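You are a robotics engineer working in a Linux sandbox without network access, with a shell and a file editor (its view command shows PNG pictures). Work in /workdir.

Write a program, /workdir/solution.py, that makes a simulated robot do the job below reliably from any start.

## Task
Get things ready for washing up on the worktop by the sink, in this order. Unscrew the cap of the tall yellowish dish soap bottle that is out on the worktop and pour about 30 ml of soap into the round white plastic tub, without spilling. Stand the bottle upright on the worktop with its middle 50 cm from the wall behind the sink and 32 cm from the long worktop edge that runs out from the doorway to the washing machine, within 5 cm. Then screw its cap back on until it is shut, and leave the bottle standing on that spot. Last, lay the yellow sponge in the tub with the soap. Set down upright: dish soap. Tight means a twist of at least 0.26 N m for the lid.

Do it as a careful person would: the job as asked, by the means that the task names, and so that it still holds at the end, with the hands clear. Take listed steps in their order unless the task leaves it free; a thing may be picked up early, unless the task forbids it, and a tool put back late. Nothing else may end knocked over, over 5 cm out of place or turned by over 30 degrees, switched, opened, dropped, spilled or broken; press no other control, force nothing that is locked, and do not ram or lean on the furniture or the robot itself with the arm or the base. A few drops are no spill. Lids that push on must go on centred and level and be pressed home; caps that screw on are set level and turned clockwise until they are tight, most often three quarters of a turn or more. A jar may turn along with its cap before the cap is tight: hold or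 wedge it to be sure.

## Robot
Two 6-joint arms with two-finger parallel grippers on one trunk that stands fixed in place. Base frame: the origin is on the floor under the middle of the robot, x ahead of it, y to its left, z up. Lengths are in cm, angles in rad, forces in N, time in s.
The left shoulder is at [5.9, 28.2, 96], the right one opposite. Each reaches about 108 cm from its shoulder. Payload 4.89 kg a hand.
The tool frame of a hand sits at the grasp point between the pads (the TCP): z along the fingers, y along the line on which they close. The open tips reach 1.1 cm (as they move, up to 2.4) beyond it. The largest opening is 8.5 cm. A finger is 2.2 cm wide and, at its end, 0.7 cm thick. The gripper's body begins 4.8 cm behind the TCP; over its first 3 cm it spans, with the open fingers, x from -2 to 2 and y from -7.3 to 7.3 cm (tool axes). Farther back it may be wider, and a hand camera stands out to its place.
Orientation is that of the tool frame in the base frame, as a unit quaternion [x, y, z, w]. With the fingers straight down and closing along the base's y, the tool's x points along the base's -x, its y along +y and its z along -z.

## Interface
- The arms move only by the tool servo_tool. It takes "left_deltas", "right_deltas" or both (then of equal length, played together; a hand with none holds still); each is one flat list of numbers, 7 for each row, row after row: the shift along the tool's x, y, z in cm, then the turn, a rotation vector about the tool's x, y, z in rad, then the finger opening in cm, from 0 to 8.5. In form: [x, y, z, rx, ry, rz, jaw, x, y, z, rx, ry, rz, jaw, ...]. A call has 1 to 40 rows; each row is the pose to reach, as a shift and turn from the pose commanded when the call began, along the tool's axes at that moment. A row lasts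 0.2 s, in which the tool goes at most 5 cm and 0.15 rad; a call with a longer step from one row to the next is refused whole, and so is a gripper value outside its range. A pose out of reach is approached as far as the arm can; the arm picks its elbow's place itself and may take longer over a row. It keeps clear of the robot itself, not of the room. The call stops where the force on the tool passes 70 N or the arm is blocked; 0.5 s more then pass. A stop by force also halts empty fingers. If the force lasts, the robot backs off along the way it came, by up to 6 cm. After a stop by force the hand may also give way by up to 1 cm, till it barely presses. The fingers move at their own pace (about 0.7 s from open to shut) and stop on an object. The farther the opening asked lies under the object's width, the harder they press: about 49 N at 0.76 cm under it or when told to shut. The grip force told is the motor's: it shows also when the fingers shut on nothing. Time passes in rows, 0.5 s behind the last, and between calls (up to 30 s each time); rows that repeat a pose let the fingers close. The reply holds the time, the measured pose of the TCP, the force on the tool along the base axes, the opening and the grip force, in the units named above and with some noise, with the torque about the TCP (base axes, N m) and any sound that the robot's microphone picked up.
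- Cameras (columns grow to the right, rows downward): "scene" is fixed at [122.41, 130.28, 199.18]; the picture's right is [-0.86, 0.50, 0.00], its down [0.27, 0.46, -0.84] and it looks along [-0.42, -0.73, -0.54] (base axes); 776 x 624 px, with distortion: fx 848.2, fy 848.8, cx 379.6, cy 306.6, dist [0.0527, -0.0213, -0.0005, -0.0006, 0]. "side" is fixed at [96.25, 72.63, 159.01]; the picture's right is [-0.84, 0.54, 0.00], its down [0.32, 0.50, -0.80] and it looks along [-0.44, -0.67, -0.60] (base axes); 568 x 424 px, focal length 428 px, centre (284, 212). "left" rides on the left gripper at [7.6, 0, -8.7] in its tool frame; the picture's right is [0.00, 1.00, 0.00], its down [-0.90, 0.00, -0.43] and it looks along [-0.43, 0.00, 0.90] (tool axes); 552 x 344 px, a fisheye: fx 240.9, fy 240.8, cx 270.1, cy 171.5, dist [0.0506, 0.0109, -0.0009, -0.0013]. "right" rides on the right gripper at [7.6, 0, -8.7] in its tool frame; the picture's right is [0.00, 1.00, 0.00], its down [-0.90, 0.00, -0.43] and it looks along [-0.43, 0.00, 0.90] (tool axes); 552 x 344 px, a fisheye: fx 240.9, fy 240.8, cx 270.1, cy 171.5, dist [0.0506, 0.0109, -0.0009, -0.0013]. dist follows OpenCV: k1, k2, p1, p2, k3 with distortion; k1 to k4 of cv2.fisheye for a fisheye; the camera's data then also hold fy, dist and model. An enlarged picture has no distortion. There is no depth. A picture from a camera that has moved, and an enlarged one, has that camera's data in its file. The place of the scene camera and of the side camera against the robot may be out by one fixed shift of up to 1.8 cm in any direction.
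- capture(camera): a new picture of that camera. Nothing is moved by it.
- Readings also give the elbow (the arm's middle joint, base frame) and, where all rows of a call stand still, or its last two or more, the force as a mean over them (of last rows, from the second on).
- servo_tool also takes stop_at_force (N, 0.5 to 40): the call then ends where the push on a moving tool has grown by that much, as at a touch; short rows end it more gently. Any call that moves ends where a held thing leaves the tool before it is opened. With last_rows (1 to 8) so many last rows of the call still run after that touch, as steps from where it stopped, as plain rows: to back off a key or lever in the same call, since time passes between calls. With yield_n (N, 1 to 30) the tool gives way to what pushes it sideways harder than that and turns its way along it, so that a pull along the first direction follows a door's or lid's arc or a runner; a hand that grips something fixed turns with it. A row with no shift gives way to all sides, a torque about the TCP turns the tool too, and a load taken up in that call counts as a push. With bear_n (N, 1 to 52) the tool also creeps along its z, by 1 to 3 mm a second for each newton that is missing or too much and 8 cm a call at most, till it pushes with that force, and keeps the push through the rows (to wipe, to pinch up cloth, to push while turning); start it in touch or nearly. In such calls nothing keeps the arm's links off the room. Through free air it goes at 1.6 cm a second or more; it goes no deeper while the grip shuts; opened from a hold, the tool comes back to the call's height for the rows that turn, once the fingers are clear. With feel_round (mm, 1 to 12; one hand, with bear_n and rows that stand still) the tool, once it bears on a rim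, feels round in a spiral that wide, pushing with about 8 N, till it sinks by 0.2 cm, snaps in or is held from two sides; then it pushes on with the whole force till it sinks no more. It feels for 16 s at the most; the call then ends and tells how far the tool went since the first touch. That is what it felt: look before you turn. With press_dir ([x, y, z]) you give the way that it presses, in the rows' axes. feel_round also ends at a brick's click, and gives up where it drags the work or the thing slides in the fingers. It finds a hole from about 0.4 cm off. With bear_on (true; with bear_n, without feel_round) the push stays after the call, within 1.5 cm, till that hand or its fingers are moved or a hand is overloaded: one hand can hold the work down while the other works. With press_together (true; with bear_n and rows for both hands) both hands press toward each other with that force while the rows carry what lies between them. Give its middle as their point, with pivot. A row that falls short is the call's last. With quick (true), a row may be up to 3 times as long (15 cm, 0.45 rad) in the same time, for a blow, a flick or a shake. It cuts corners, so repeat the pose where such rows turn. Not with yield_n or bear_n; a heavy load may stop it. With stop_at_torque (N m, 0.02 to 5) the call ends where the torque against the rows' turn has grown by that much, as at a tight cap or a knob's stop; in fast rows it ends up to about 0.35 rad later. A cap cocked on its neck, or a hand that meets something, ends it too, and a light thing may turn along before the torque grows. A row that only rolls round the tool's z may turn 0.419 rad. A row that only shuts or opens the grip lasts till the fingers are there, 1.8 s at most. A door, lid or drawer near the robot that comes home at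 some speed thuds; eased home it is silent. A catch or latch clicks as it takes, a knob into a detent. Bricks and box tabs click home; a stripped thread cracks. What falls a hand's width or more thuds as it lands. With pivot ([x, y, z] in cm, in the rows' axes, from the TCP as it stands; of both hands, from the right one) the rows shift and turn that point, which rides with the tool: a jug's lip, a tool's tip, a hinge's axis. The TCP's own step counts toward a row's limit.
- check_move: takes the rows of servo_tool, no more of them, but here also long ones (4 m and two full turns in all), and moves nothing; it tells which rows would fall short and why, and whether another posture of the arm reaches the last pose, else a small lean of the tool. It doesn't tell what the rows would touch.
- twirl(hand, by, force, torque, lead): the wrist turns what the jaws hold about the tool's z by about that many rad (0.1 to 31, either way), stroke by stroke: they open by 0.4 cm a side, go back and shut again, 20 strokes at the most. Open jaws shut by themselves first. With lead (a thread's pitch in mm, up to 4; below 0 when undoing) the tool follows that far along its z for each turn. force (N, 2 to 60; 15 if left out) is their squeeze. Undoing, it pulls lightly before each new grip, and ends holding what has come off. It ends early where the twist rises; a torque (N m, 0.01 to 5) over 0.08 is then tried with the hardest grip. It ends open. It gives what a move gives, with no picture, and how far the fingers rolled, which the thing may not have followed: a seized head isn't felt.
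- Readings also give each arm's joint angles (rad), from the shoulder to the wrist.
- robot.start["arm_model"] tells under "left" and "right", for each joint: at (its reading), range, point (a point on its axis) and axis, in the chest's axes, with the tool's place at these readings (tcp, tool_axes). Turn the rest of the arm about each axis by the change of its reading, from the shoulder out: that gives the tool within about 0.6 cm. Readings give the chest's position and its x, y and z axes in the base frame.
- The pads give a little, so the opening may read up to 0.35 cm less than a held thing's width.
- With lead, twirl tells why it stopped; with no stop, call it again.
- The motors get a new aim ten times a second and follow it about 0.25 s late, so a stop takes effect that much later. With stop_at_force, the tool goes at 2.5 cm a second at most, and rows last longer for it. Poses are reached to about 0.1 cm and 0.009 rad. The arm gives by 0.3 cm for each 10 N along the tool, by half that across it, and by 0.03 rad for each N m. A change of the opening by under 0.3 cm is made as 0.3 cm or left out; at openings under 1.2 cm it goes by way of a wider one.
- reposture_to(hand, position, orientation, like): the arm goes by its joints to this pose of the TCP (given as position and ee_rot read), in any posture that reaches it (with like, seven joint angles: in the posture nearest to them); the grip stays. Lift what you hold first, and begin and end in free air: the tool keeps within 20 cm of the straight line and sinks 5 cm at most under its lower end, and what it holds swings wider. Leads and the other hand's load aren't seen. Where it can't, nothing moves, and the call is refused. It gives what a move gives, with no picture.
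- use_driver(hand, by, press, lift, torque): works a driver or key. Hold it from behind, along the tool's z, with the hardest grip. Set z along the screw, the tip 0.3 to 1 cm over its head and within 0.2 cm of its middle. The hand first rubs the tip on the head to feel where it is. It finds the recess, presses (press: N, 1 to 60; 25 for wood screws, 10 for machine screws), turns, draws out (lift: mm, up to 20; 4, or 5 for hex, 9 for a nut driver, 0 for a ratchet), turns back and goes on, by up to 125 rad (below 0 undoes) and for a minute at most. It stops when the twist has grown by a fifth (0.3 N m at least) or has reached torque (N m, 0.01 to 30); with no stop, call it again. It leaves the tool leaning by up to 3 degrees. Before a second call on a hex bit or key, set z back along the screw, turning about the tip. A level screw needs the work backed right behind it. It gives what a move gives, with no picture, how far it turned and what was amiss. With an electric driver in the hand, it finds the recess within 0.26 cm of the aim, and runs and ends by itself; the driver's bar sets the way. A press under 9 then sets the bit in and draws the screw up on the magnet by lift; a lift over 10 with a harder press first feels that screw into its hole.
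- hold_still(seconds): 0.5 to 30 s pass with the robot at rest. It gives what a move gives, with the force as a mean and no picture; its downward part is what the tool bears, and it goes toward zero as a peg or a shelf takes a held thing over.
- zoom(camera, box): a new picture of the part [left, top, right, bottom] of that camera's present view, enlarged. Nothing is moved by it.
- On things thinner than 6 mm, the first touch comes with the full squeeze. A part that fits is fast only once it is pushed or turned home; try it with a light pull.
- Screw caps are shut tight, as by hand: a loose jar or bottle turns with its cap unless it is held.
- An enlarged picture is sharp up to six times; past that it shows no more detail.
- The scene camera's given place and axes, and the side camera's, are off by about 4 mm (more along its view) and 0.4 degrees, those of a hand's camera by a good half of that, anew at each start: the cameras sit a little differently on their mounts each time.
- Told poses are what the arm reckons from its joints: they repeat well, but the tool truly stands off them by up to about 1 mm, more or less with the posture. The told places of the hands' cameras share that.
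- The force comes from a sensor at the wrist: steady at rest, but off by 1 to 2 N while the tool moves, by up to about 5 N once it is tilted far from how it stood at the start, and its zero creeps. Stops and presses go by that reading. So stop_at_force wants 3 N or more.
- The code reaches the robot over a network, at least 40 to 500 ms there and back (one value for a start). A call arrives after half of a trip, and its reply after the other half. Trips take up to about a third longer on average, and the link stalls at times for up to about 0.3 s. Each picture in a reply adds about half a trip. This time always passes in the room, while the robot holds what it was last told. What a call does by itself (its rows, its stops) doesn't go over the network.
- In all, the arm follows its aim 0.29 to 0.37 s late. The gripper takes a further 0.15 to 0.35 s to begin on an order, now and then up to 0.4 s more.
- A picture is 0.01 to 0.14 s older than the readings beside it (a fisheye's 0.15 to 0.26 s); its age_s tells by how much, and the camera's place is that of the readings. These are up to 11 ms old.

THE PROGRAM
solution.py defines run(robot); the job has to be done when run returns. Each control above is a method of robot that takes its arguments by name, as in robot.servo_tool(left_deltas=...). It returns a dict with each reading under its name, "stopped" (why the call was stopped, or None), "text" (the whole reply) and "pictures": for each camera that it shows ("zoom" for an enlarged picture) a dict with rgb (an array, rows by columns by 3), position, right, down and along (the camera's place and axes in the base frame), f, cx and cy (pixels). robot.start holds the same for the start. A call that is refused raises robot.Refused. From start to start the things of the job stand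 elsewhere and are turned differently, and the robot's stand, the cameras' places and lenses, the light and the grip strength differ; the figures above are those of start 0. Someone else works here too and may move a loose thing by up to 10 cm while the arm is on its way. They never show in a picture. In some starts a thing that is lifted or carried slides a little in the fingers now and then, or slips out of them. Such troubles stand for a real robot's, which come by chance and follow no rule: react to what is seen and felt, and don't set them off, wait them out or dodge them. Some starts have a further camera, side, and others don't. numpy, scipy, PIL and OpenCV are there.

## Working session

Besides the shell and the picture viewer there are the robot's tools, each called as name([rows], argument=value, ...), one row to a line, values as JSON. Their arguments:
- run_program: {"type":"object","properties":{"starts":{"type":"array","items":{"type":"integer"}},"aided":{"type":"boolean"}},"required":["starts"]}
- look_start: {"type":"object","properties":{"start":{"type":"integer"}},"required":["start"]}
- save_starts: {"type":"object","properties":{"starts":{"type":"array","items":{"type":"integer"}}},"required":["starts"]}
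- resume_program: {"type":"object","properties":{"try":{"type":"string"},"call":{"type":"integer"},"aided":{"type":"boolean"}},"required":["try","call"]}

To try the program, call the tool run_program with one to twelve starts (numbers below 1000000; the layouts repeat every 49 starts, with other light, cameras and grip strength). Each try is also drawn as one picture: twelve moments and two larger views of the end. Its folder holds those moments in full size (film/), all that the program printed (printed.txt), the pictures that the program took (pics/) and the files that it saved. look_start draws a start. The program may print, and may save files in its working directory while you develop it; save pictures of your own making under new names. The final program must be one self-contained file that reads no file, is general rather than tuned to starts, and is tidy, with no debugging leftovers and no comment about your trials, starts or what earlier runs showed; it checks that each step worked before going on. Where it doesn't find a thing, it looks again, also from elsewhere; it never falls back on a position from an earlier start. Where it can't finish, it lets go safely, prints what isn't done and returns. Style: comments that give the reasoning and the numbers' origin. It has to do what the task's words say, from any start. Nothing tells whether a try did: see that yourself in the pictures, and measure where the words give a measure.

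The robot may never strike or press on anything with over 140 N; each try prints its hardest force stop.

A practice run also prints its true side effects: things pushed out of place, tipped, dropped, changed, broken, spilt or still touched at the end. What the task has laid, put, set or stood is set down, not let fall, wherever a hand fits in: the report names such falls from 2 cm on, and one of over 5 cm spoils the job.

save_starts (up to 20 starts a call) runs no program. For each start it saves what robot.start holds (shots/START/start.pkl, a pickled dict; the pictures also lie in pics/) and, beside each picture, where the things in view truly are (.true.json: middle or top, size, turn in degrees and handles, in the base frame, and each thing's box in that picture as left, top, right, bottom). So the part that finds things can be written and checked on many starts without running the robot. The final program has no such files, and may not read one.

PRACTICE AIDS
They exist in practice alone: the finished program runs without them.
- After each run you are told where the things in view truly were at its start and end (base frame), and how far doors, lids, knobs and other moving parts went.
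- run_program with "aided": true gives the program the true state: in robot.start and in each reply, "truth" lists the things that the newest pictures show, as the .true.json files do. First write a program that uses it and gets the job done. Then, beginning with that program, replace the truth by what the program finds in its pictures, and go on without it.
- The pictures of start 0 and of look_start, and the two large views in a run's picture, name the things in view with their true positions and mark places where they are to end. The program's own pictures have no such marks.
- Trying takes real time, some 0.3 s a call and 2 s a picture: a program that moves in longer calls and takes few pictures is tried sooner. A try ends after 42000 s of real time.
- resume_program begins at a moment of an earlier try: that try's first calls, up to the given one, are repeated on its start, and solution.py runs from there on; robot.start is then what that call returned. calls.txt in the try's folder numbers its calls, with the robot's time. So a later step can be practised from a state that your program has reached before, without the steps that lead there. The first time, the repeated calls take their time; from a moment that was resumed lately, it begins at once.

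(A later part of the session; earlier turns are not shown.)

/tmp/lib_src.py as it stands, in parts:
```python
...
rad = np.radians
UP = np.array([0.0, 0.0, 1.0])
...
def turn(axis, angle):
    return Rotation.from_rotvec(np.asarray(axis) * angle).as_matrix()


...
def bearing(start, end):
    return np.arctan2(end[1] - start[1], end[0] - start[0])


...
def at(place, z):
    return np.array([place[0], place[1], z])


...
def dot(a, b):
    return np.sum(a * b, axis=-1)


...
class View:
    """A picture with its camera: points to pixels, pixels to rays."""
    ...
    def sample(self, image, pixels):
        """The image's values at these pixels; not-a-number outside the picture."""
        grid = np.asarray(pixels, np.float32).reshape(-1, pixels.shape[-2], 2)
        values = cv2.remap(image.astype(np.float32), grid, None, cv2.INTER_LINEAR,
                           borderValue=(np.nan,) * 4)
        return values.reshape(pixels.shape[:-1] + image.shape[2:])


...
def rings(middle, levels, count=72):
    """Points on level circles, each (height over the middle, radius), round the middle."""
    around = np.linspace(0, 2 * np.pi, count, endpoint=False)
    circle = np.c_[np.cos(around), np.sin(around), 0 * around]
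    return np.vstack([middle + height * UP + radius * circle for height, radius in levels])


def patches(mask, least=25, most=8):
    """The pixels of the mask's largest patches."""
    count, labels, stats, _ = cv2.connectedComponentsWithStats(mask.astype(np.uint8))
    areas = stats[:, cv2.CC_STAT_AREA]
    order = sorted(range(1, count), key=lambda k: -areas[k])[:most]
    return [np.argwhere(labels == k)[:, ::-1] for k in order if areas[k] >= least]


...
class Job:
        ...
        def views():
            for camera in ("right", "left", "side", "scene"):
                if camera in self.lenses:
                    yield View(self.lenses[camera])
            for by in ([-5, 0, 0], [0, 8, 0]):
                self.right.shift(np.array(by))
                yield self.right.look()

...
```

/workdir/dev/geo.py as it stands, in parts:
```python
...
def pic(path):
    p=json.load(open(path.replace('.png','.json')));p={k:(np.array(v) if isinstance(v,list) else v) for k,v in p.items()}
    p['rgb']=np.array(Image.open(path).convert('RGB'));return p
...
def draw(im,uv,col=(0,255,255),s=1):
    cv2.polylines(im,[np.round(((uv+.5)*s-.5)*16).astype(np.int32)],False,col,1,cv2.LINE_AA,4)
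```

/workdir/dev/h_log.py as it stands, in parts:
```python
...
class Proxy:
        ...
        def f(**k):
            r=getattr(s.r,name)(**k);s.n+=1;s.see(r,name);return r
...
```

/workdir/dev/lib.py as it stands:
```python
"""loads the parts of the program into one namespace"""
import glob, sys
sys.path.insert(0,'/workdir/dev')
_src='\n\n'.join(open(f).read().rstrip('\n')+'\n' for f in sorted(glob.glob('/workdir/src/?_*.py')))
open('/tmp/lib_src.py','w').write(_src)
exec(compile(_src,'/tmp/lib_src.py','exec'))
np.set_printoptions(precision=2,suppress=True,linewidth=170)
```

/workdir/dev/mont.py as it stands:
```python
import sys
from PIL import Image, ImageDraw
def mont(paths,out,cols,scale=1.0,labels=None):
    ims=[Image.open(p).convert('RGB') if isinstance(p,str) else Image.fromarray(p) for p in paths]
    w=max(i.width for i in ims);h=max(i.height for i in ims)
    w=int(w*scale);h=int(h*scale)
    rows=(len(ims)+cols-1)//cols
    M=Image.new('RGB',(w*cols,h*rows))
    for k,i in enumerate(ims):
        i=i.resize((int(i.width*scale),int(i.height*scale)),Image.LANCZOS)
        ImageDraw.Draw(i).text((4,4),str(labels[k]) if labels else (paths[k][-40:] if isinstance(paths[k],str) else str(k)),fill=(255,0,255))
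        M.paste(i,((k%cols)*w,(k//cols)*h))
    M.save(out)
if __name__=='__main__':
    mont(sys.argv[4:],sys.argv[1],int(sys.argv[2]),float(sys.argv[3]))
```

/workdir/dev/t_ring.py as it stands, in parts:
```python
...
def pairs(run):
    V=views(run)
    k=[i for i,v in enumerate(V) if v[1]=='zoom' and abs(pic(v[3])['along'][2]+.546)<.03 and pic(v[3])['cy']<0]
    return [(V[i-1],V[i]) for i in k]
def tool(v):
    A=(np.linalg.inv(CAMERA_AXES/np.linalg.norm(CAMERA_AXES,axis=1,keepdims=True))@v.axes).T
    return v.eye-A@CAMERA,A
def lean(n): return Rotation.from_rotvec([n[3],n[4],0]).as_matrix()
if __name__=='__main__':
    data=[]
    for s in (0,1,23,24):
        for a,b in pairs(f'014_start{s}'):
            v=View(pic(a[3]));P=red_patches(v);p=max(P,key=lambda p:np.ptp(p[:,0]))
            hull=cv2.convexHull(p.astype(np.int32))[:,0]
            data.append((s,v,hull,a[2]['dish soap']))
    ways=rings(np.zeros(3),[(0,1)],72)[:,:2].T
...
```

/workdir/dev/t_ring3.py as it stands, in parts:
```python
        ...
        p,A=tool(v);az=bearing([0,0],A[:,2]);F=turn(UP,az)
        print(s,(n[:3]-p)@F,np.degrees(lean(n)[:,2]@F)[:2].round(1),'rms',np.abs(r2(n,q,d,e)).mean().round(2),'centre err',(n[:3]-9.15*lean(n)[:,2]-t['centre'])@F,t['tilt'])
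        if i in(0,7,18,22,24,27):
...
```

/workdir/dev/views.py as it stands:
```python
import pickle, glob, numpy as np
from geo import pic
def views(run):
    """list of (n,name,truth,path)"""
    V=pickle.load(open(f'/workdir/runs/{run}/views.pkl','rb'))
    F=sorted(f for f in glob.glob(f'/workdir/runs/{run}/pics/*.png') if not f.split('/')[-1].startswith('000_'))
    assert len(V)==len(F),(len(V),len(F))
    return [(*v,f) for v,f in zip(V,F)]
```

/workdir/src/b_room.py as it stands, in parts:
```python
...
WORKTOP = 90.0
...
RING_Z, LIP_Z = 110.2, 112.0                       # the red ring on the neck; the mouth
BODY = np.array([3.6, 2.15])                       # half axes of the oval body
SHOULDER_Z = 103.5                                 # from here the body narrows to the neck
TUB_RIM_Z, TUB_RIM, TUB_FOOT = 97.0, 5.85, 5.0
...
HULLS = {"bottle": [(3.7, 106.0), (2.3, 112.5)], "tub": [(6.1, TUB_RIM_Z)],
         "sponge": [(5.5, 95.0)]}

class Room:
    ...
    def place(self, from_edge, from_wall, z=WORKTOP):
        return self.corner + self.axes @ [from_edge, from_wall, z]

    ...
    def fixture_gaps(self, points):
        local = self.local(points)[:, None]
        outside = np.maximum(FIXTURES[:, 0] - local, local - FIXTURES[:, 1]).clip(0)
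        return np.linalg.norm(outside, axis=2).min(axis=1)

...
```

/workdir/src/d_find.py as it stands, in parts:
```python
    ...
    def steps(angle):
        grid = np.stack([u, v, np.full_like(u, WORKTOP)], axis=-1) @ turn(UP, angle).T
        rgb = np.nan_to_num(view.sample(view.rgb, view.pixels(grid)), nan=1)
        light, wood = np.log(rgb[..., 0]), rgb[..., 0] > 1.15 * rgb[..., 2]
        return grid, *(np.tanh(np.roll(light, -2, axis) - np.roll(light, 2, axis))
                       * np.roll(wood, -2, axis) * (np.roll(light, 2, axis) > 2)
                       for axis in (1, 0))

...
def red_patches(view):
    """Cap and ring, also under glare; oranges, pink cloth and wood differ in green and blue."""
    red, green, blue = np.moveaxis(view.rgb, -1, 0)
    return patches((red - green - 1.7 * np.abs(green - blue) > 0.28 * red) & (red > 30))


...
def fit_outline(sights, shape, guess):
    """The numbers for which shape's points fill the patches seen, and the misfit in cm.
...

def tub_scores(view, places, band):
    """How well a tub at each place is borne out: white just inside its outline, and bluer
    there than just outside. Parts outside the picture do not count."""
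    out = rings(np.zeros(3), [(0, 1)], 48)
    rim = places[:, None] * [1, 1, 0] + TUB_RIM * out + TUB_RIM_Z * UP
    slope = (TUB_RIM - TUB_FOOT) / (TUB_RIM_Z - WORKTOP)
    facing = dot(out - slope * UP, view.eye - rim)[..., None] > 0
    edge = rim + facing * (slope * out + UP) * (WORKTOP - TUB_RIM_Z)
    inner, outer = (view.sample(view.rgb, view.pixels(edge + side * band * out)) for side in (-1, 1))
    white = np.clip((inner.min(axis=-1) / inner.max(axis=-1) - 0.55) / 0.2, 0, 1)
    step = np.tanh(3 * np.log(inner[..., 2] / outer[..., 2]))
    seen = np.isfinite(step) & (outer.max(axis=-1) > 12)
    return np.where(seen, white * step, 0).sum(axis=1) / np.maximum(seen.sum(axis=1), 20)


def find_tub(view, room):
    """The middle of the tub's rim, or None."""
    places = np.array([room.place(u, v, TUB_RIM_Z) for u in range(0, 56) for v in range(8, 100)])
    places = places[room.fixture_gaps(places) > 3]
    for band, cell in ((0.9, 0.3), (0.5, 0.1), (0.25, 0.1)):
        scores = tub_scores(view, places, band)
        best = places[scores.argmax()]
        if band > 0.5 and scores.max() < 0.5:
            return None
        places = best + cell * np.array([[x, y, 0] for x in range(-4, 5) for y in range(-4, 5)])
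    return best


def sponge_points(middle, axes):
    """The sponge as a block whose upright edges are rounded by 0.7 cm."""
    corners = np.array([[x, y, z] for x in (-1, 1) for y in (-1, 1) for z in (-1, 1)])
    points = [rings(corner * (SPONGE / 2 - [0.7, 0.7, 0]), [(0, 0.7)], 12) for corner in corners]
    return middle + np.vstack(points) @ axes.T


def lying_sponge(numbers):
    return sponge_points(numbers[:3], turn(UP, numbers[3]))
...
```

View /tmp/m.png

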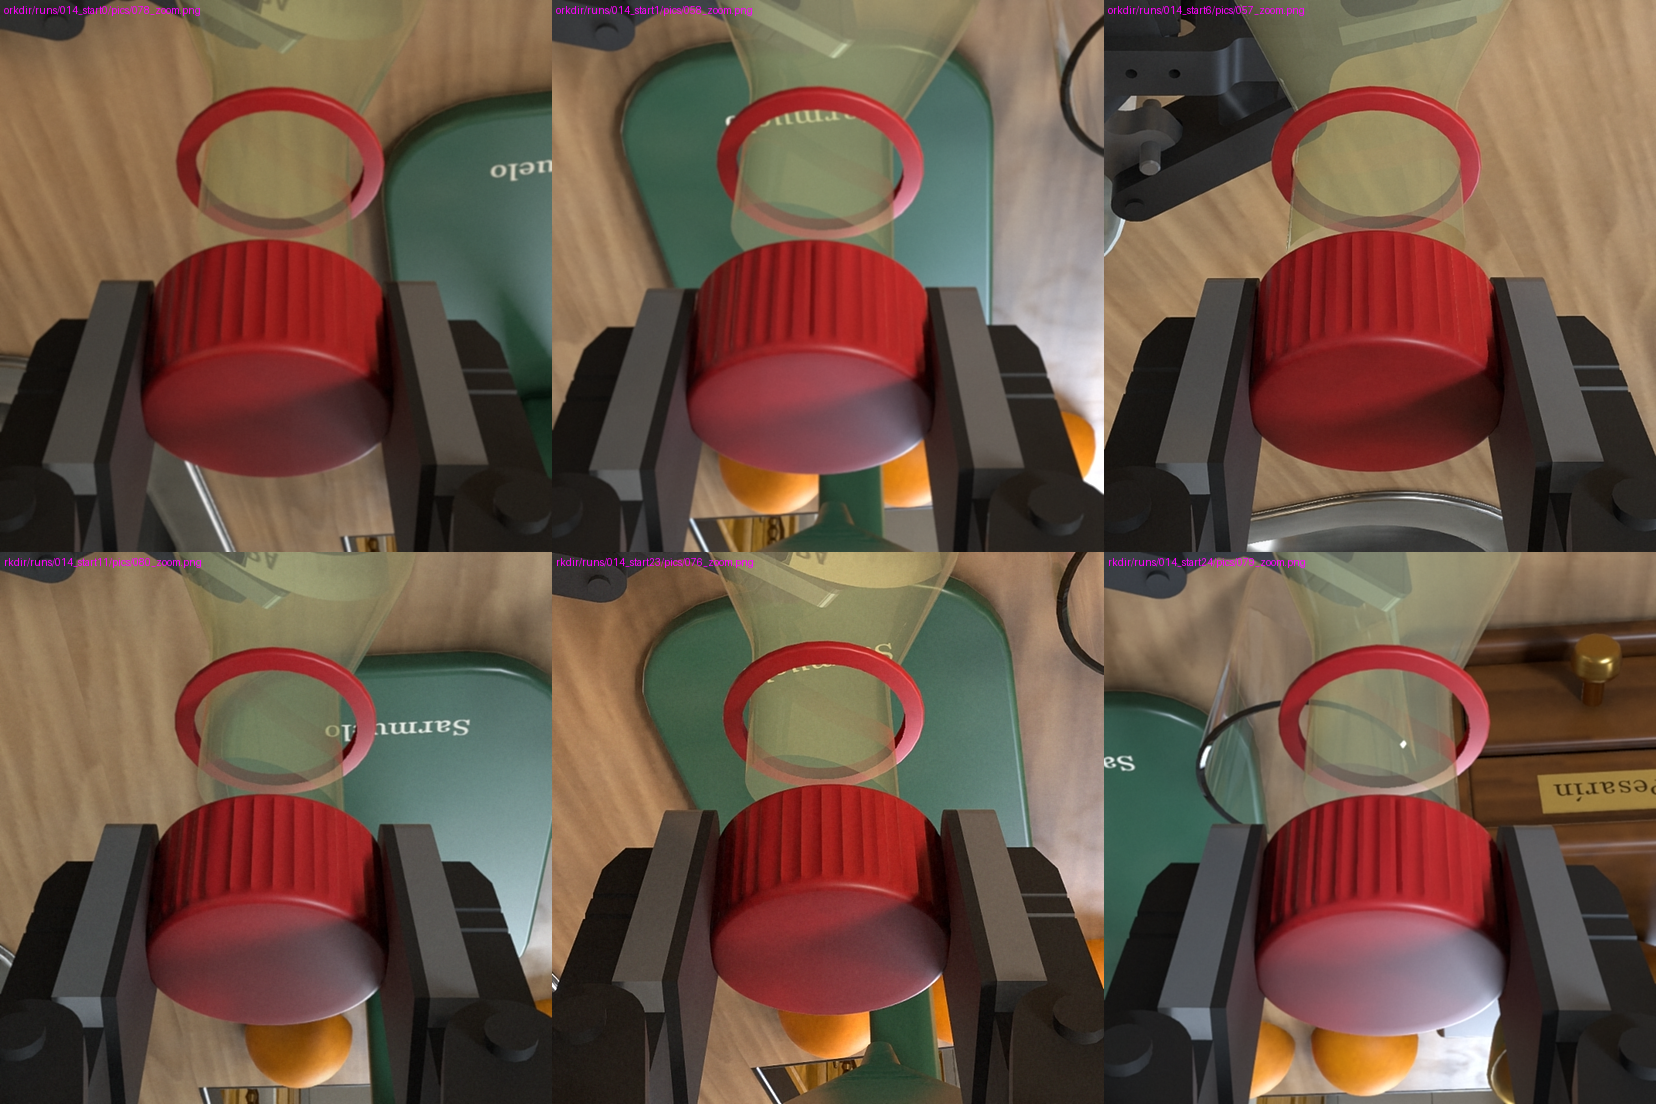

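```bash
cd /workdir/dev && cat > t_round.py <<'E'
from t_ring import *
from geo import draw
from mont import mont
WAYS=rings(np.zeros(3),[(0,1)],48)[:,:2]
def red_patches(view):
    r,g,b=np.moveaxis(view.rgb,-1,0)
    return patches((r-g-1.7*np.maximum(g-b,0)>0.2*r)&(r>14))
def targets(view,clouds,reach):
    T=[]
    offsets=np.linspace(-reach,reach,41)
    for pixels in map(view.pixels,clouds):
        ways=WAYS@np.linalg.inv(np.linalg.cholesky(np.cov(pixels.T)));ways/=np.linalg.norm(ways,axis=1,keepdims=True)
        ends=pixels[(pixels@ways.T).argmax(0)]
        a,b=(view.sample(view.rgb,ends[:,None]+(offsets+side)[:,None]*ways[:,None]) for side in(-1.5,1.5))
        step=np.nan_to_num(np.linalg.norm(a-b,axis=-1))*np.exp(-.5*(offsets/reach)**2)
        T.append((ways,dot(ends,ways)+offsets[step.argmax(1)],np.tanh(step.max(1)/40)))
    return T
def misfit(view,clouds,T): return np.concatenate([((view.pixels(c)@w.T).max(0)-r)*k for c,(w,r,k) in zip(clouds,T)])
def posed(n,profiles): return [n[:3]+rings(np.zeros(3),p,120)@lean(n).T for p in profiles]
def rough(v,profiles,guess):
    P=red_patches(v);want=v.pixels(guess+rings(np.zeros(3),profiles[0]));box=lambda p:np.r_[p.min(0),p.max(0)]
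    p=min(P,key=lambda p:np.abs(box(p)-box(want)).sum());reach=(p@WAYS.T).max(0)
    return least_squares(lambda n:np.r_[(v.pixels(posed(n,profiles)[0])@WAYS.T).max(0)-reach,n[3:]*200],np.r_[guess,0,0],loss='soft_l1').x
def fine(v,profiles,n):
    for reach in(10,6,4,3):
        T=targets(v,posed(n,profiles),reach);f=least_squares(lambda n:misfit(v,posed(n,profiles),T),n,loss='cauchy');n=f.x
    return n,np.median(np.abs(f.fun)),np.concatenate([t[2] for t in T]).mean()
def RING(q): return [[(-.06,q[0]),(-.02,1.6),(.03,1.6),(.15,q[1])],[(.15,q[1])]]
def CAP(q): return [[(-.8,q[0]),(q[1]-.12,q[0]),(q[1]-.03,q[0]-.04),(q[1],q[0]-.12)]]
if __name__=='__main__':
    np.set_printoptions(precision=3)
    RG=RING([1.562,1.287]);CP=CAP([1.6,.8]);L=[]
    for s in (0,1,6,11,23,24):
        V=views(f'014_start{s}')
        k=[v for v in V if v[1]=='zoom' and 'lid' in v[2] and 113<v[2]['lid']['centre'][2]<115][0]
        v=View(pic(k[3]));B=np.array(k[2]['dish soap']['centre']);C=np.array(k[2]['lid']['centre']);p,A=tool(v);F=turn(UP,bearing([0,0],A[:,2]))
        r,m1,w1=fine(v,RG,rough(v,RG,at(B,110.2)+.3));c,m2,w2=fine(v,CP,rough(v,CP,C+.3))
        print(s,'ring',(r[:3]-B)@F,np.degrees(lean(r)[:,2]@F)[:2].round(1),round(m1,2),round(w1,2),'cap',(c[:3]-C)@F,np.degrees(lean(c)[:,2]@F)[:2].round(1),round(m2,2),round(w2,2),'inhand',(c[:3]-p)@A,'diff',(c-r)[:3]@F)
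        im=pic(k[3])['rgb'].copy()
        for cl in posed(r,RG)+posed(c,CP): draw(im,cv2.convexHull(v.pixels(cl).astype(np.float32))[:,0])
        L.append(im)
    mont(L,'/tmp/m.png',3,1)
    for s in (0,23,24):
        for a,b in pairs(f'014_start{s}')[::2]:
            v=View(pic(a[3]));p,A=tool(v);F=turn(UP,bearing([0,0],A[:,2]))
            n,m,w=fine(v,RG,rough(v,RG,p+8*UP))
            print(s,(n[:3]-p)@F,np.degrees(lean(n)[:,2]@F)[:2].round(1),round(m,2),round(w,2),'centre err',(n[:3]-9.15*lean(n)[:,2]-a[2]['dish soap']['centre'])@F)
E
python3 t_round.py
```

```text
0 ring [ 0.113 -0.163  9.366] [-0.6 -0.9] 0.38 0.84 cap [-0.275  0.015  0.417] [5.9 0.5] 0.45 0.63 inhand [ 0.47  -0.002  0.855] diff [-0.35  -0.018  3.85 ]
1 ring [ 0.077 -0.602  9.382] [-1.7 -2.3] 0.31 0.88 cap [-0.45  -0.128  0.779] [-3.8 -4.1] 0.26 0.57 inhand [ 0.431 -0.212  0.599] diff [-0.565 -0.034  4.197]
6 ring [ 0.245 -0.169  9.433] [-0.3 -0.5] 0.32 0.82 cap [-0.591  0.127  0.769] [-1.7 -4.6] 0.34 0.61 inhand [0.616 0.168 0.472] diff [-0.71   0.023  4.136]
11 ring [ 0.217 -0.122  9.154] [-0.9 -0.9] 0.28 0.9 cap [-0.312  0.128  0.177] [5.6 1. ] 0.23 0.64 inhand [0.235 0.047 1.186] diff [-0.51   0.052  3.924]
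23 ring [-0.011  0.234  9.17 ] [-1.2  0.4] 0.32 0.91 cap [-1.687  0.135  1.301] [ 4.7 -1.4] 0.39 0.51 inhand [ 1.021 -0.011 -0.121] diff [-1.712  0.097  4.932]
24 ring [-0.071  0.216  9.554] [-0.5 -0.5] 0.3 0.92 cap [-1.032  0.194  1.147] [-4.3 -6.3] 0.23 0.59 inhand [0.663 0.164 0.058] diff [-0.961 -0.022  4.392]
0 [ 0.499 -0.     8.043] [-0.9 -0.8] 0.28 0.86 centre err [0.658 0.077 0.081]
0 [ 0.466 -0.029  8.046] [-1. -1.] 0.25 0.93 centre err [0.556 0.119 0.012]
0 [ 0.526 -0.04   8.046] [-0.8 -1. ] 0.25 0.93 centre err [0.675 0.037 0.047]
0 [0.2   0.066 8.301] [-0.1 -0.2] 0.28 0.94 centre err [ 0.555  0.105 -0.013]
23 [-0.346  0.106  8.238] [0.4 0.3] 0.29 0.96 centre err [-0.347  0.131  0.208]
23 [-1.156  0.043  7.424] [-2.2 -0.2] 0.25 0.91 centre err [-0.321  0.114  0.193]
23 [-1.505  0.067  6.896] [-3.2  0. ] 0.26 0.85 centre err [-0.326  0.084  0.23 ]
23 [-1.515  0.066  6.894] [-3.3 -0. ] 0.27 0.89 centre err [-0.304  0.111  0.171]
24 [-0.214 -0.074  8.104] [ 0.4 -0.3] 0.3 0.9 centre err [-0.015 -0.106  0.122]
24 [-1.389 -0.088  8.127] [-3.  -0.3] 0.26 0.94 centre err [-0.051 -0.141  0.173]
24 [-1.404 -0.111  8.123] [-3.1 -0.5] 0.28 0.93 centre err [ 0.027 -0.091  0.132]
24 [-1.704 -0.113  7.501] [-3.5 -0.6] 0.27 0.85 centre err [-0.027 -0.108  0.153]
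```

View /tmp/m.png

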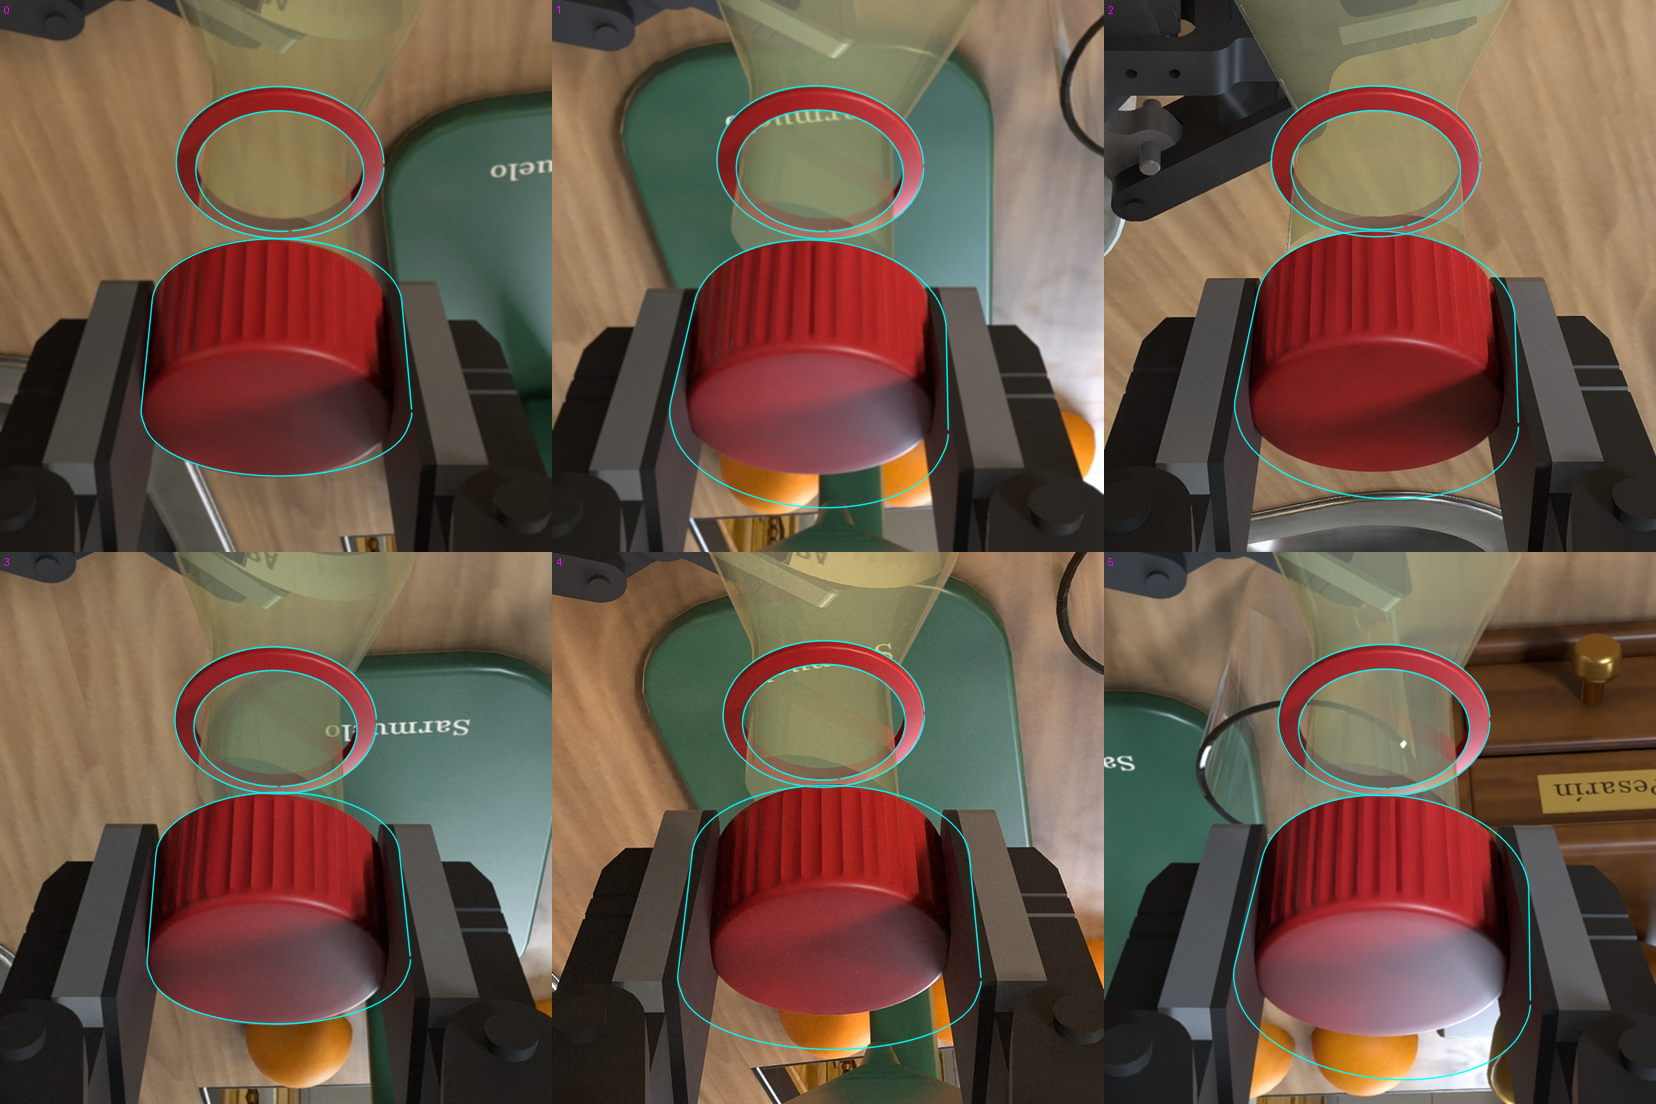

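```bash
cd /workdir/dev && python3 - <<'E'
s=open('t_round.py').read()
s=s.replace("""(r-g-1.7*np.maximum(g-b,0)>0.2*r)&(r>14)""","""(r-g-1.7*np.maximum(g-b,0)>0.36*r)&(r>20)""")
s=s.replace("""        a,b=(view.sample(view.rgb,""","""        r,g,bl=np.moveaxis(view.rgb,-1,0);img=np.dstack([np.sqrt(view.rgb)*8,250*(r-g-np.maximum(g-bl,0))/(r+15)])
        a,b=(view.sample(img,""")
s=s.replace("np.tanh(step.max(1)/40)","np.tanh(step.max(1)/30)")
open('t_round.py','w').write(s)
E
python3 t_round.py
```

```text
0 ring [ 0.13  -0.156  9.351] [-0.6 -1. ] 0.5 0.93 cap [ 0.326 -0.088  0.007] [0.5 0.5] 0.28 0.95 inhand [ 0.046 -0.118  1.443] diff [ 0.234 -0.128  3.457]
1 ring [ 0.165 -0.604  9.131] [ 4.4 -2.3] 0.32 0.88 cap [ 0.315 -0.157  0.044] [ 0.9 -0.4] 0.26 0.95 inhand [-0.038 -0.247  1.55 ] diff [ 0.112 -0.062  3.713]
6 ring [ 0.205 -0.165  9.472] [ 0.1 -1. ] 0.29 0.92 cap [0.196 0.103 0.049] [0. 1.] 0.19 0.98 inhand [0.125 0.136 1.419] diff [ 0.117 -0.005  3.377]
11 ring [ 0.226 -0.121  9.15 ] [-1.1 -0.9] 0.32 0.94 cap [ 0.403  0.006 -0.297] [-0.7 -0.3] 0.42 0.96 inhand [-0.272 -0.087  1.876] diff [ 0.195 -0.073  3.453]
23 ring [-0.036  0.233  9.197] [-1.3  0.4] 0.34 0.95 cap [ 0.222  0.104 -0.242] [-1.6 -0.1] 0.34 0.97 inhand [-0.228 -0.002  1.992] diff [0.221 0.068 3.361]
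24 ring [-0.057  0.219  9.545] [-0.7 -0.5] 0.44 0.94 cap [-0.613  0.293  0.608] [ 5.3 -0.1] 0.35 0.71 inhand [0.457 0.264 0.709] diff [-0.556  0.074  3.863]
0 [ 0.514 -0.003  8.041] [-0.7 -0.9] 0.32 0.9 centre err [0.641 0.082 0.078]
0 [ 0.48  -0.037  8.044] [-0.8 -1. ] 0.32 0.94 centre err [0.532 0.11  0.008]
0 [ 0.524 -0.044  8.044] [-0.5 -1. ] 0.28 0.94 centre err [0.63  0.036 0.044]
0 [0.232 0.066 8.298] [ 0.  -0.2] 0.44 0.94 centre err [ 0.559  0.106 -0.017]
23 [-0.322  0.102  8.237] [0.6 0.3] 0.32 0.97 centre err [-0.346  0.129  0.207]
23 [-1.146  0.043  7.424] [-2.3 -0.2] 0.37 0.9 centre err [-0.293  0.114  0.194]
23 [-1.5    0.071  6.914] [-4.2 -0.1] 0.49 0.95 centre err [-0.168  0.104  0.259]
23 [-1.511  0.069  6.912] [-4.2 -0.1] 0.54 0.96 centre err [-0.154  0.129  0.198]
24 [-0.184 -0.07   8.103] [ 0.5 -0.4] 0.45 0.92 centre err [-0.008 -0.086  0.121]
24 [-1.349 -0.088  8.123] [-2.9 -0.4] 0.32 0.92 centre err [-0.026 -0.133  0.169]
24 [-1.366 -0.114  8.12 ] [-3.  -0.6] 0.34 0.92 centre err [ 0.052 -0.085  0.129]
24 [-1.689 -0.113  7.499] [-3.4 -0.6] 0.29 0.89 centre err [-0.016 -0.107  0.151]
```

View /tmp/m.png

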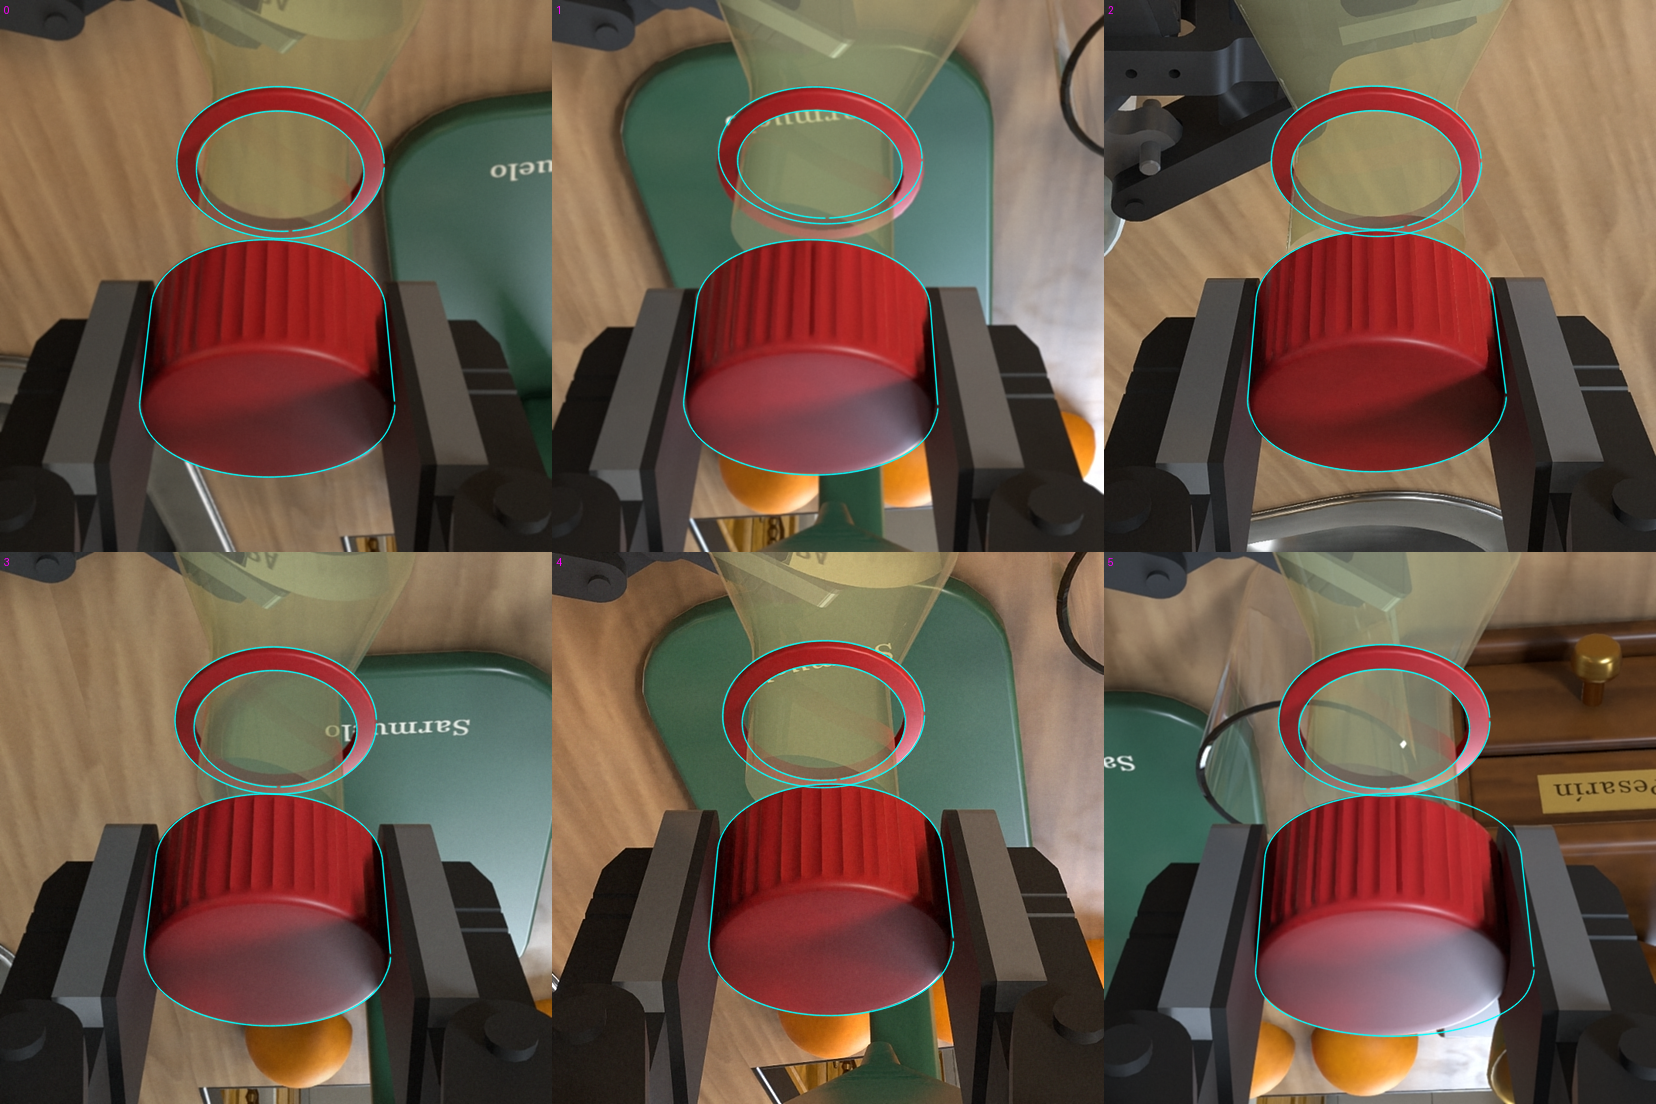

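```bash
cd /workdir && cp -r src /tmp/src_ctx2 && python3 - <<'E'
s=open('src/d_find.py').read()
a=s.index('def tub_scores');b=s.index('def sponge_points')
s=s[:a]+'''def tub_scores(view, places, band):
    """How well a tub at each place is borne out: white just inside its outline, and bluer
    there than just outside. The grey of the grippers is too dark to pass for white."""
    out = rings(np.zeros(3), [(0, 1)], 48)
    rim = places[:, None] * [1, 1, 0] + TUB_RIM * out + TUB_RIM_Z * UP
    slope = (TUB_RIM - TUB_FOOT) / (TUB_RIM_Z - WORKTOP)
    facing = dot(out - slope * UP, view.eye - rim)[..., None] > 0
    edge = rim + facing * (slope * out + UP) * (WORKTOP - TUB_RIM_Z)
    inner, outer = (view.sample(view.rgb, view.pixels(edge + side * band * out)) for side in (-1, 1))
    red, green, blue = np.moveaxis(np.log(inner / outer), -1, 0)
    white = (np.clip((inner.min(axis=-1) / inner.max(axis=-1) - 0.6) / 0.15, 0, 1)
             * np.clip((green + 0.6) / 0.3, 0, 1))
    step = np.tanh(4 * np.maximum(blue - red, blue * (inner[..., 2] > 60)))
    seen = np.isfinite(step) & (outer.max(axis=-1) > 12)
    return np.where(seen, white * step, 0).sum(axis=1) / np.maximum(seen.sum(axis=1), 30)


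def find_tub(view, room):
    """The middle of the tub's rim, or None. Other things match half its outline at most."""
    places = np.array([room.place(u, v, TUB_RIM_Z) for u in range(0, 56) for v in range(8, 100)])
    places = places[room.fixture_gaps(places) > 3]
    rough = tub_scores(view, places, 0.9)
    grid = np.array([[x, y, 0] for x in range(-4, 5) for y in range(-4, 5)])
    fits = []
    for _ in range(3):
        best = places[rough.argmax()]
        rough[np.linalg.norm(places - best, axis=1) < 4] = -1
        for band, cell in ((0.5, 0.3), (0.3, 0.1)):
            scores = tub_scores(view, best + cell * grid, band)
            best = best + cell * grid[scores.argmax()]
        fits.append((scores.max(), best))
    score, best = max(fits, key=lambda fit: fit[0])
    return best if score > 0.58 else None


'''+s[b:]
s=s.replace('''    return patches((red - green - 1.7 * np.abs(green - blue) > 0.28 * red) & (red > 30))''','''    return patches((red - green - 1.7 * np.abs(green - blue) > 0.28 * red) & (red > 40))''')
s+='''

def leaning(numbers):
    """The axes of a round part; its five numbers are its middle and its lean."""
    return Rotation.from_rotvec([*numbers[3:], 0]).as_matrix()


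def round_part(numbers, profile):
    return numbers[:3] + rings(np.zeros(3), profile, 120) @ leaning(numbers).T


def fit_edges(view, profiles, numbers):
    """Draws the outlines of a round part onto the nearest edges, in ever smaller steps.

    Returns how strong the edges under them are, from 0 to 1, and the part's numbers.
    """
    red, green, blue = np.moveaxis(view.rgb, -1, 0)
    redness = (red - green - np.maximum(green - blue, 0)) / (red + 15)
    colour = np.dstack([np.sqrt(view.rgb) / 4, 8 * redness])
    circle = rings(np.zeros(3), [(0, 1)], 48)[:, :2]
    for reach in (16, 8, 5, 3, 2):
        offsets, edges = np.linspace(-reach, reach, 41), []
        for profile in profiles:
            pixels = view.pixels(round_part(numbers, profile))
            # Stretched so that the outline's flat stretches get their share of directions.
            ways = circle @ np.linalg.inv(np.linalg.cholesky(np.cov(pixels.T)))
            ways /= np.linalg.norm(ways, axis=1, keepdims=True)
            ends = pixels[(pixels @ ways.T).argmax(axis=0)]
            inner, outer = (view.sample(colour, ends[:, None] + (offsets + side)[:, None] * ways[:, None])
                            for side in (-1.5, 1.5))
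            step = np.nan_to_num(np.linalg.norm(inner - outer, axis=-1)) * np.exp(-(offsets / reach)**2 / 2)
            edges.append((ways, dot(ends, ways) + offsets[step.argmax(axis=1)], np.tanh(step.max(axis=1))))

        def misfit(numbers):
            return np.concatenate([((view.pixels(round_part(numbers, profile)) @ ways.T).max(axis=0) - far)
                                   * weight for profile, (ways, far, weight) in zip(profiles, edges)])

        numbers = least_squares(misfit, numbers, loss="cauchy").x
    return np.mean([weight for *_, weight in edges]), numbers


def find_round(view, profiles, expected):
    """The middle and the axes of the ring or the cap, nearly upright near this place; or None."""
    def box(pixels):
        return np.r_[pixels.min(axis=0), pixels.max(axis=0)]

    guesses = [np.r_[expected, 0, 0]]
    wanted = box(view.pixels(round_part(guesses[0], profiles[0])))
    for patch in sorted(red_patches(view), key=lambda patch: np.abs(box(patch) - wanted).sum())[:1]:
        middle = fit_outline([(view, patch)], lambda place: rings(place, profiles[0]), expected)[0]
        across = view.axes[0, :2]
        guesses += [np.r_[middle, lean * across] for lean in rad([-4, 0, 4])]
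    strength, numbers = max((fit_edges(view, profiles, guess) for guess in guesses),
                            key=lambda fit: fit[0] - 0.3 * np.linalg.norm(fit[1][3:]))
    return (numbers[:3], leaning(numbers)) if strength > 0.75 else None


def find_soap(view, ring, axis):
    """How far under the ring the soap stands in the bottle, or None.

    From above, its surface is a dark oval; the oval's far half is sought. The dark band of
    the label looks much the same, but only to one side of the middle.
    """
    light = cv2.GaussianBlur(np.log(view.rgb).mean(axis=-1), (0, 0), 1.5)
    depths, around = np.arange(6.5, 17, 0.02), rad(np.linspace(-70, 70, 80))
    arc = np.c_[np.cos(around), np.sin(around), 0 * around] * [*(BODY - 0.1), 0]
    scores = []
    for yaw in rad(np.arange(-20, 21)) + bearing([0, 0], view.axes[2]):
        pixels = view.pixels(ring - depths[:, None, None] * axis + arc @ turn(UP, yaw).T)
        out = np.gradient(pixels, axis=1)[..., ::-1] * [-1, 1]
        out *= 3 / np.linalg.norm(out, axis=-1, keepdims=True)
        step = np.nan_to_num(view.sample(light, pixels + out) - view.sample(light, pixels - out))
        halves = np.tanh(step / 0.08).reshape(len(depths), 2, -1).mean(axis=2)
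        scores.append((halves.min(axis=1) + halves.mean(axis=1)) / 2)
    scores = np.max(scores, axis=0)
    return depths[scores.argmax()] if scores.max() > 0.5 else None
'''
open('src/d_find.py','w').write(s)
s=open('src/b_room.py').read()
s=s.replace('''BODY = np.array''','''# Profiles, as (height over the middle, radius): the ring's outline and its hole; the cap.
RING = [[(-0.06, 1.56), (0, 1.6), (0.15, 1.29)], [(0.15, 1.29)]]
CAP = [[(-0.8, 1.58), (0.68, 1.58), (0.77, 1.54), (0.8, 1.46)]]
BODY = np.array''')
s=s.replace('''"sponge": [(5.5, 95.0)]}''','''"sponge": [(5.5, 95.0)], "cap": [(1.8, 93.2)]}''')
open('src/b_room.py','w').write(s)
E
cd dev && cat > t_find2.py <<'E'
from t_ring import pairs, tool
from lib import *
from views import *
import time
np.set_printoptions(precision=3)
_fe=fit_edges
rng=np.random.default_rng(0)
for s in (0,1,6,11,23,24):
    V=views(f'014_start{s}')
    k=[v for v in V if v[1]=='zoom' and 'lid' in v[2] and 113<v[2]['lid']['centre'][2]<115][0]
    v=View(pic(k[3]));B=np.array(k[2]['dish soap']['centre']);C=np.array(k[2]['lid']['centre']);p,A=tool(v);F=turn(UP,bearing([0,0],A[:,2]))
    for it in range(2):
        t=time.time();r=find_round(v,RING,at(B,110.2)+rng.normal(0,.3,3));c=find_round(v,CAP,C+rng.normal(0,.25,3));t=time.time()-t
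        print(s,'ring',(r[0]-B)@F,np.degrees(r[1][:,2]@F)[:2].round(1),'cap',(c[0]-C)@F,np.degrees(c[1][:,2]@F)[:2].round(1),'diff',(c[0]-r[0])@F,'true',((C-B)@F)[:2],round(t,1))
for s in (0,1,23,24):
    for a,b in pairs(f'014_start{s}'):
        v=View(pic(a[3]));p,A=tool(v);F=turn(UP,bearing([0,0],A[:,2]))
        m,ax=find_round(v,RING,p+8*UP)
        print(s,(m-p)@F,np.degrees(ax[:,2]@F)[:2].round(1),'centre err',(m-9.15*ax[:,2]-a[2]['dish soap']['centre'])@F,find_soap(View(pic(b[3])),m,ax[:,2]))
E
python3 t_find2.py
```

```text
0 ring [ 0.099 -0.157  9.397] [-1.4 -1.1] cap [ 0.227 -0.089  0.072] [0.7 0.4] diff [ 0.166 -0.128  3.474] true [ 0.038 -0.196] 0.8
0 ring [ 0.099 -0.157  9.397] [-1.4 -1.1] cap [ 0.227 -0.089  0.072] [0.7 0.4] diff [ 0.166 -0.128  3.474] true [ 0.038 -0.196] 0.9
1 ring [ 0.026 -0.604  9.456] [-2.5 -2.3] cap [ 0.212 -0.156  0.111] [ 1.3 -0.5] diff [ 0.148 -0.06   3.455] true [-0.038 -0.509] 0.8
1 ring [ 0.026 -0.604  9.456] [-2.5 -2.3] cap [ 0.214 -0.155  0.11 ] [ 1.2 -0.5] diff [ 0.15  -0.059  3.454] true [-0.038 -0.509] 0.8
6 ring [ 0.181 -0.167  9.502] [-0.3 -0.9] cap [0.088 0.101 0.121] [0.3 1. ] diff [ 0.032 -0.005  3.419] true [ 0.126 -0.272] 0.9
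6 ring [ 0.181 -0.167  9.502] [-0.3 -0.9] cap [0.086 0.101 0.122] [0.4 0.9] diff [ 0.031 -0.005  3.42 ] true [ 0.126 -0.272] 0.8
11 ring [ 0.206 -0.12   9.185] [-1.8 -1.1] cap [ 0.302  0.004 -0.23 ] [-0.7 -0.7] diff [ 0.114 -0.075  3.486] true [ 0.018 -0.199] 0.8
11 ring [ 0.206 -0.12   9.185] [-1.8 -1.1] cap [ 0.302  0.004 -0.23 ] [-0.7 -0.7] diff [ 0.114 -0.075  3.486] true [ 0.018 -0.199] 0.9
23 ring [-0.071  0.234  9.247] [-1.8  0.4] cap [ 0.114  0.106 -0.172] [-1.2 -0. ] diff [0.149 0.069 3.381] true [-0.037  0.197] 1.0
23 ring [-0.071  0.234  9.247] [-1.9  0.4] cap [ 0.114  0.106 -0.172] [-1.2 -0. ] diff [0.148 0.068 3.381] true [-0.037  0.197] 1.1
24 ring [-0.075  0.218  9.58 ] [-1.5 -0.5] cap [0.015 0.162 0.18 ] [-0.6  0.7] diff [ 0.09  -0.056  3.399] true [0. 0.] 1.2
24 ring [-0.075  0.218  9.58 ] [-1.5 -0.5] cap [0.015 0.162 0.18 ] [-0.6  0.7] diff [ 0.09  -0.056  3.399] true [0. 0.] 1.1
0 [ 0.48  -0.011  8.042] [-0.5 -0.8] centre err [0.587 0.067 0.079] 11.61999999999989
0 [0.475 0.028 8.043] [-0.9 -0.6] centre err [0.614 0.071 0.026] 11.63999999999989
0 [ 0.472 -0.035  8.044] [-0.8 -1. ] centre err [0.516 0.113 0.009] 11.799999999999887
0 [ 0.48  -0.024  8.044] [-0.8 -0.9] centre err [0.608 0.077 0.077] 12.179999999999879
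0 [ 0.515 -0.045  8.044] [-0.5 -1. ] centre err [0.615 0.035 0.044] 12.959999999999862
0 [0.223 0.065 8.297] [ 0.1 -0.2] centre err [ 0.544  0.107 -0.017] 13.459999999999852
0 [0.225 0.065 8.298] [ 0.  -0.2] centre err [ 0.551  0.102 -0.017] 13.479999999999851
1 [-0.27  -0.134  8.087] [-2.1 -1. ] centre err [-0.086 -0.001  0.159] 9.879999999999928
1 [-0.319 -0.127  8.089] [-2.1 -1. ] centre err [-0.079 -0.023  0.208] 9.81999999999993
1 [-0.286 -0.115  8.088] [-2.1 -0.9] centre err [-0.026 -0.051  0.191] 10.059999999999924
1 [-0.317 -0.095  8.089] [-2.2 -0.7] centre err [-0.027 -0.068  0.218] 10.399999999999917
1 [-0.296 -0.089  8.09 ] [-2.1 -0.7] centre err [-0.007 -0.045  0.193] 11.259999999999899
1 [-0.312 -0.144  8.09 ] [-2.3 -1. ] centre err [-0.03  -0.01   0.181] 11.779999999999887
1 [-0.318 -0.142  8.091] [-2.2 -1. ] centre err [-0.039 -0.009  0.181] 11.759999999999888
23 [-0.324  0.105  8.237] [0.6 0.2] centre err [-0.348  0.139  0.207] 11.299999999999898
23 [-0.599  0.12   8.156] [-0.4  0.4] centre err [-0.305  0.113  0.182] 11.339999999999897
23 [-1.152  0.044  7.424] [-2.3 -0.2] centre err [-0.312  0.116  0.194] 11.519999999999893
23 [-1.147  0.068  7.425] [-2.2  0. ] centre err [-0.268  0.024  0.178] 11.879999999999885
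23 [-1.511  0.073  6.917] [-4.1 -0.3] centre err [-0.197  0.132  0.26 ] 12.839999999999865
23 [-1.521  0.072  6.913] [-4.1 -0.3] centre err [-0.192  0.167  0.197] 13.399999999999853
23 [-1.523  0.072  6.915] [-4.1 -0.3] centre err [-0.187  0.16   0.2  ] 13.419999999999852
24 [-0.195 -0.07   8.103] [ 0.6 -0.3] centre err [-0.022 -0.088  0.121] 10.27999999999992
24 [-0.329 -0.031  8.01 ] [0.2 0. ] centre err [ 0.072 -0.12   0.092] 10.27999999999992
24 [-1.353 -0.087  8.123] [-2.8 -0.4] centre err [-0.033 -0.129  0.168] 10.459999999999916
24 [-1.342 -0.087  8.124] [-2.8 -0.4] centre err [ 0.032 -0.089  0.047] 10.859999999999907
24 [-1.366 -0.115  8.12 ] [-3.  -0.6] centre err [ 0.048 -0.086  0.128] 11.539999999999893
24 [-1.688 -0.113  7.498] [-3.4 -0.6] centre err [-0.024 -0.107  0.149] 12.039999999999882
24 [-1.687 -0.113  7.497] [-3.4 -0.6] centre err [-0.025 -0.107  0.148] 12.019999999999882
```

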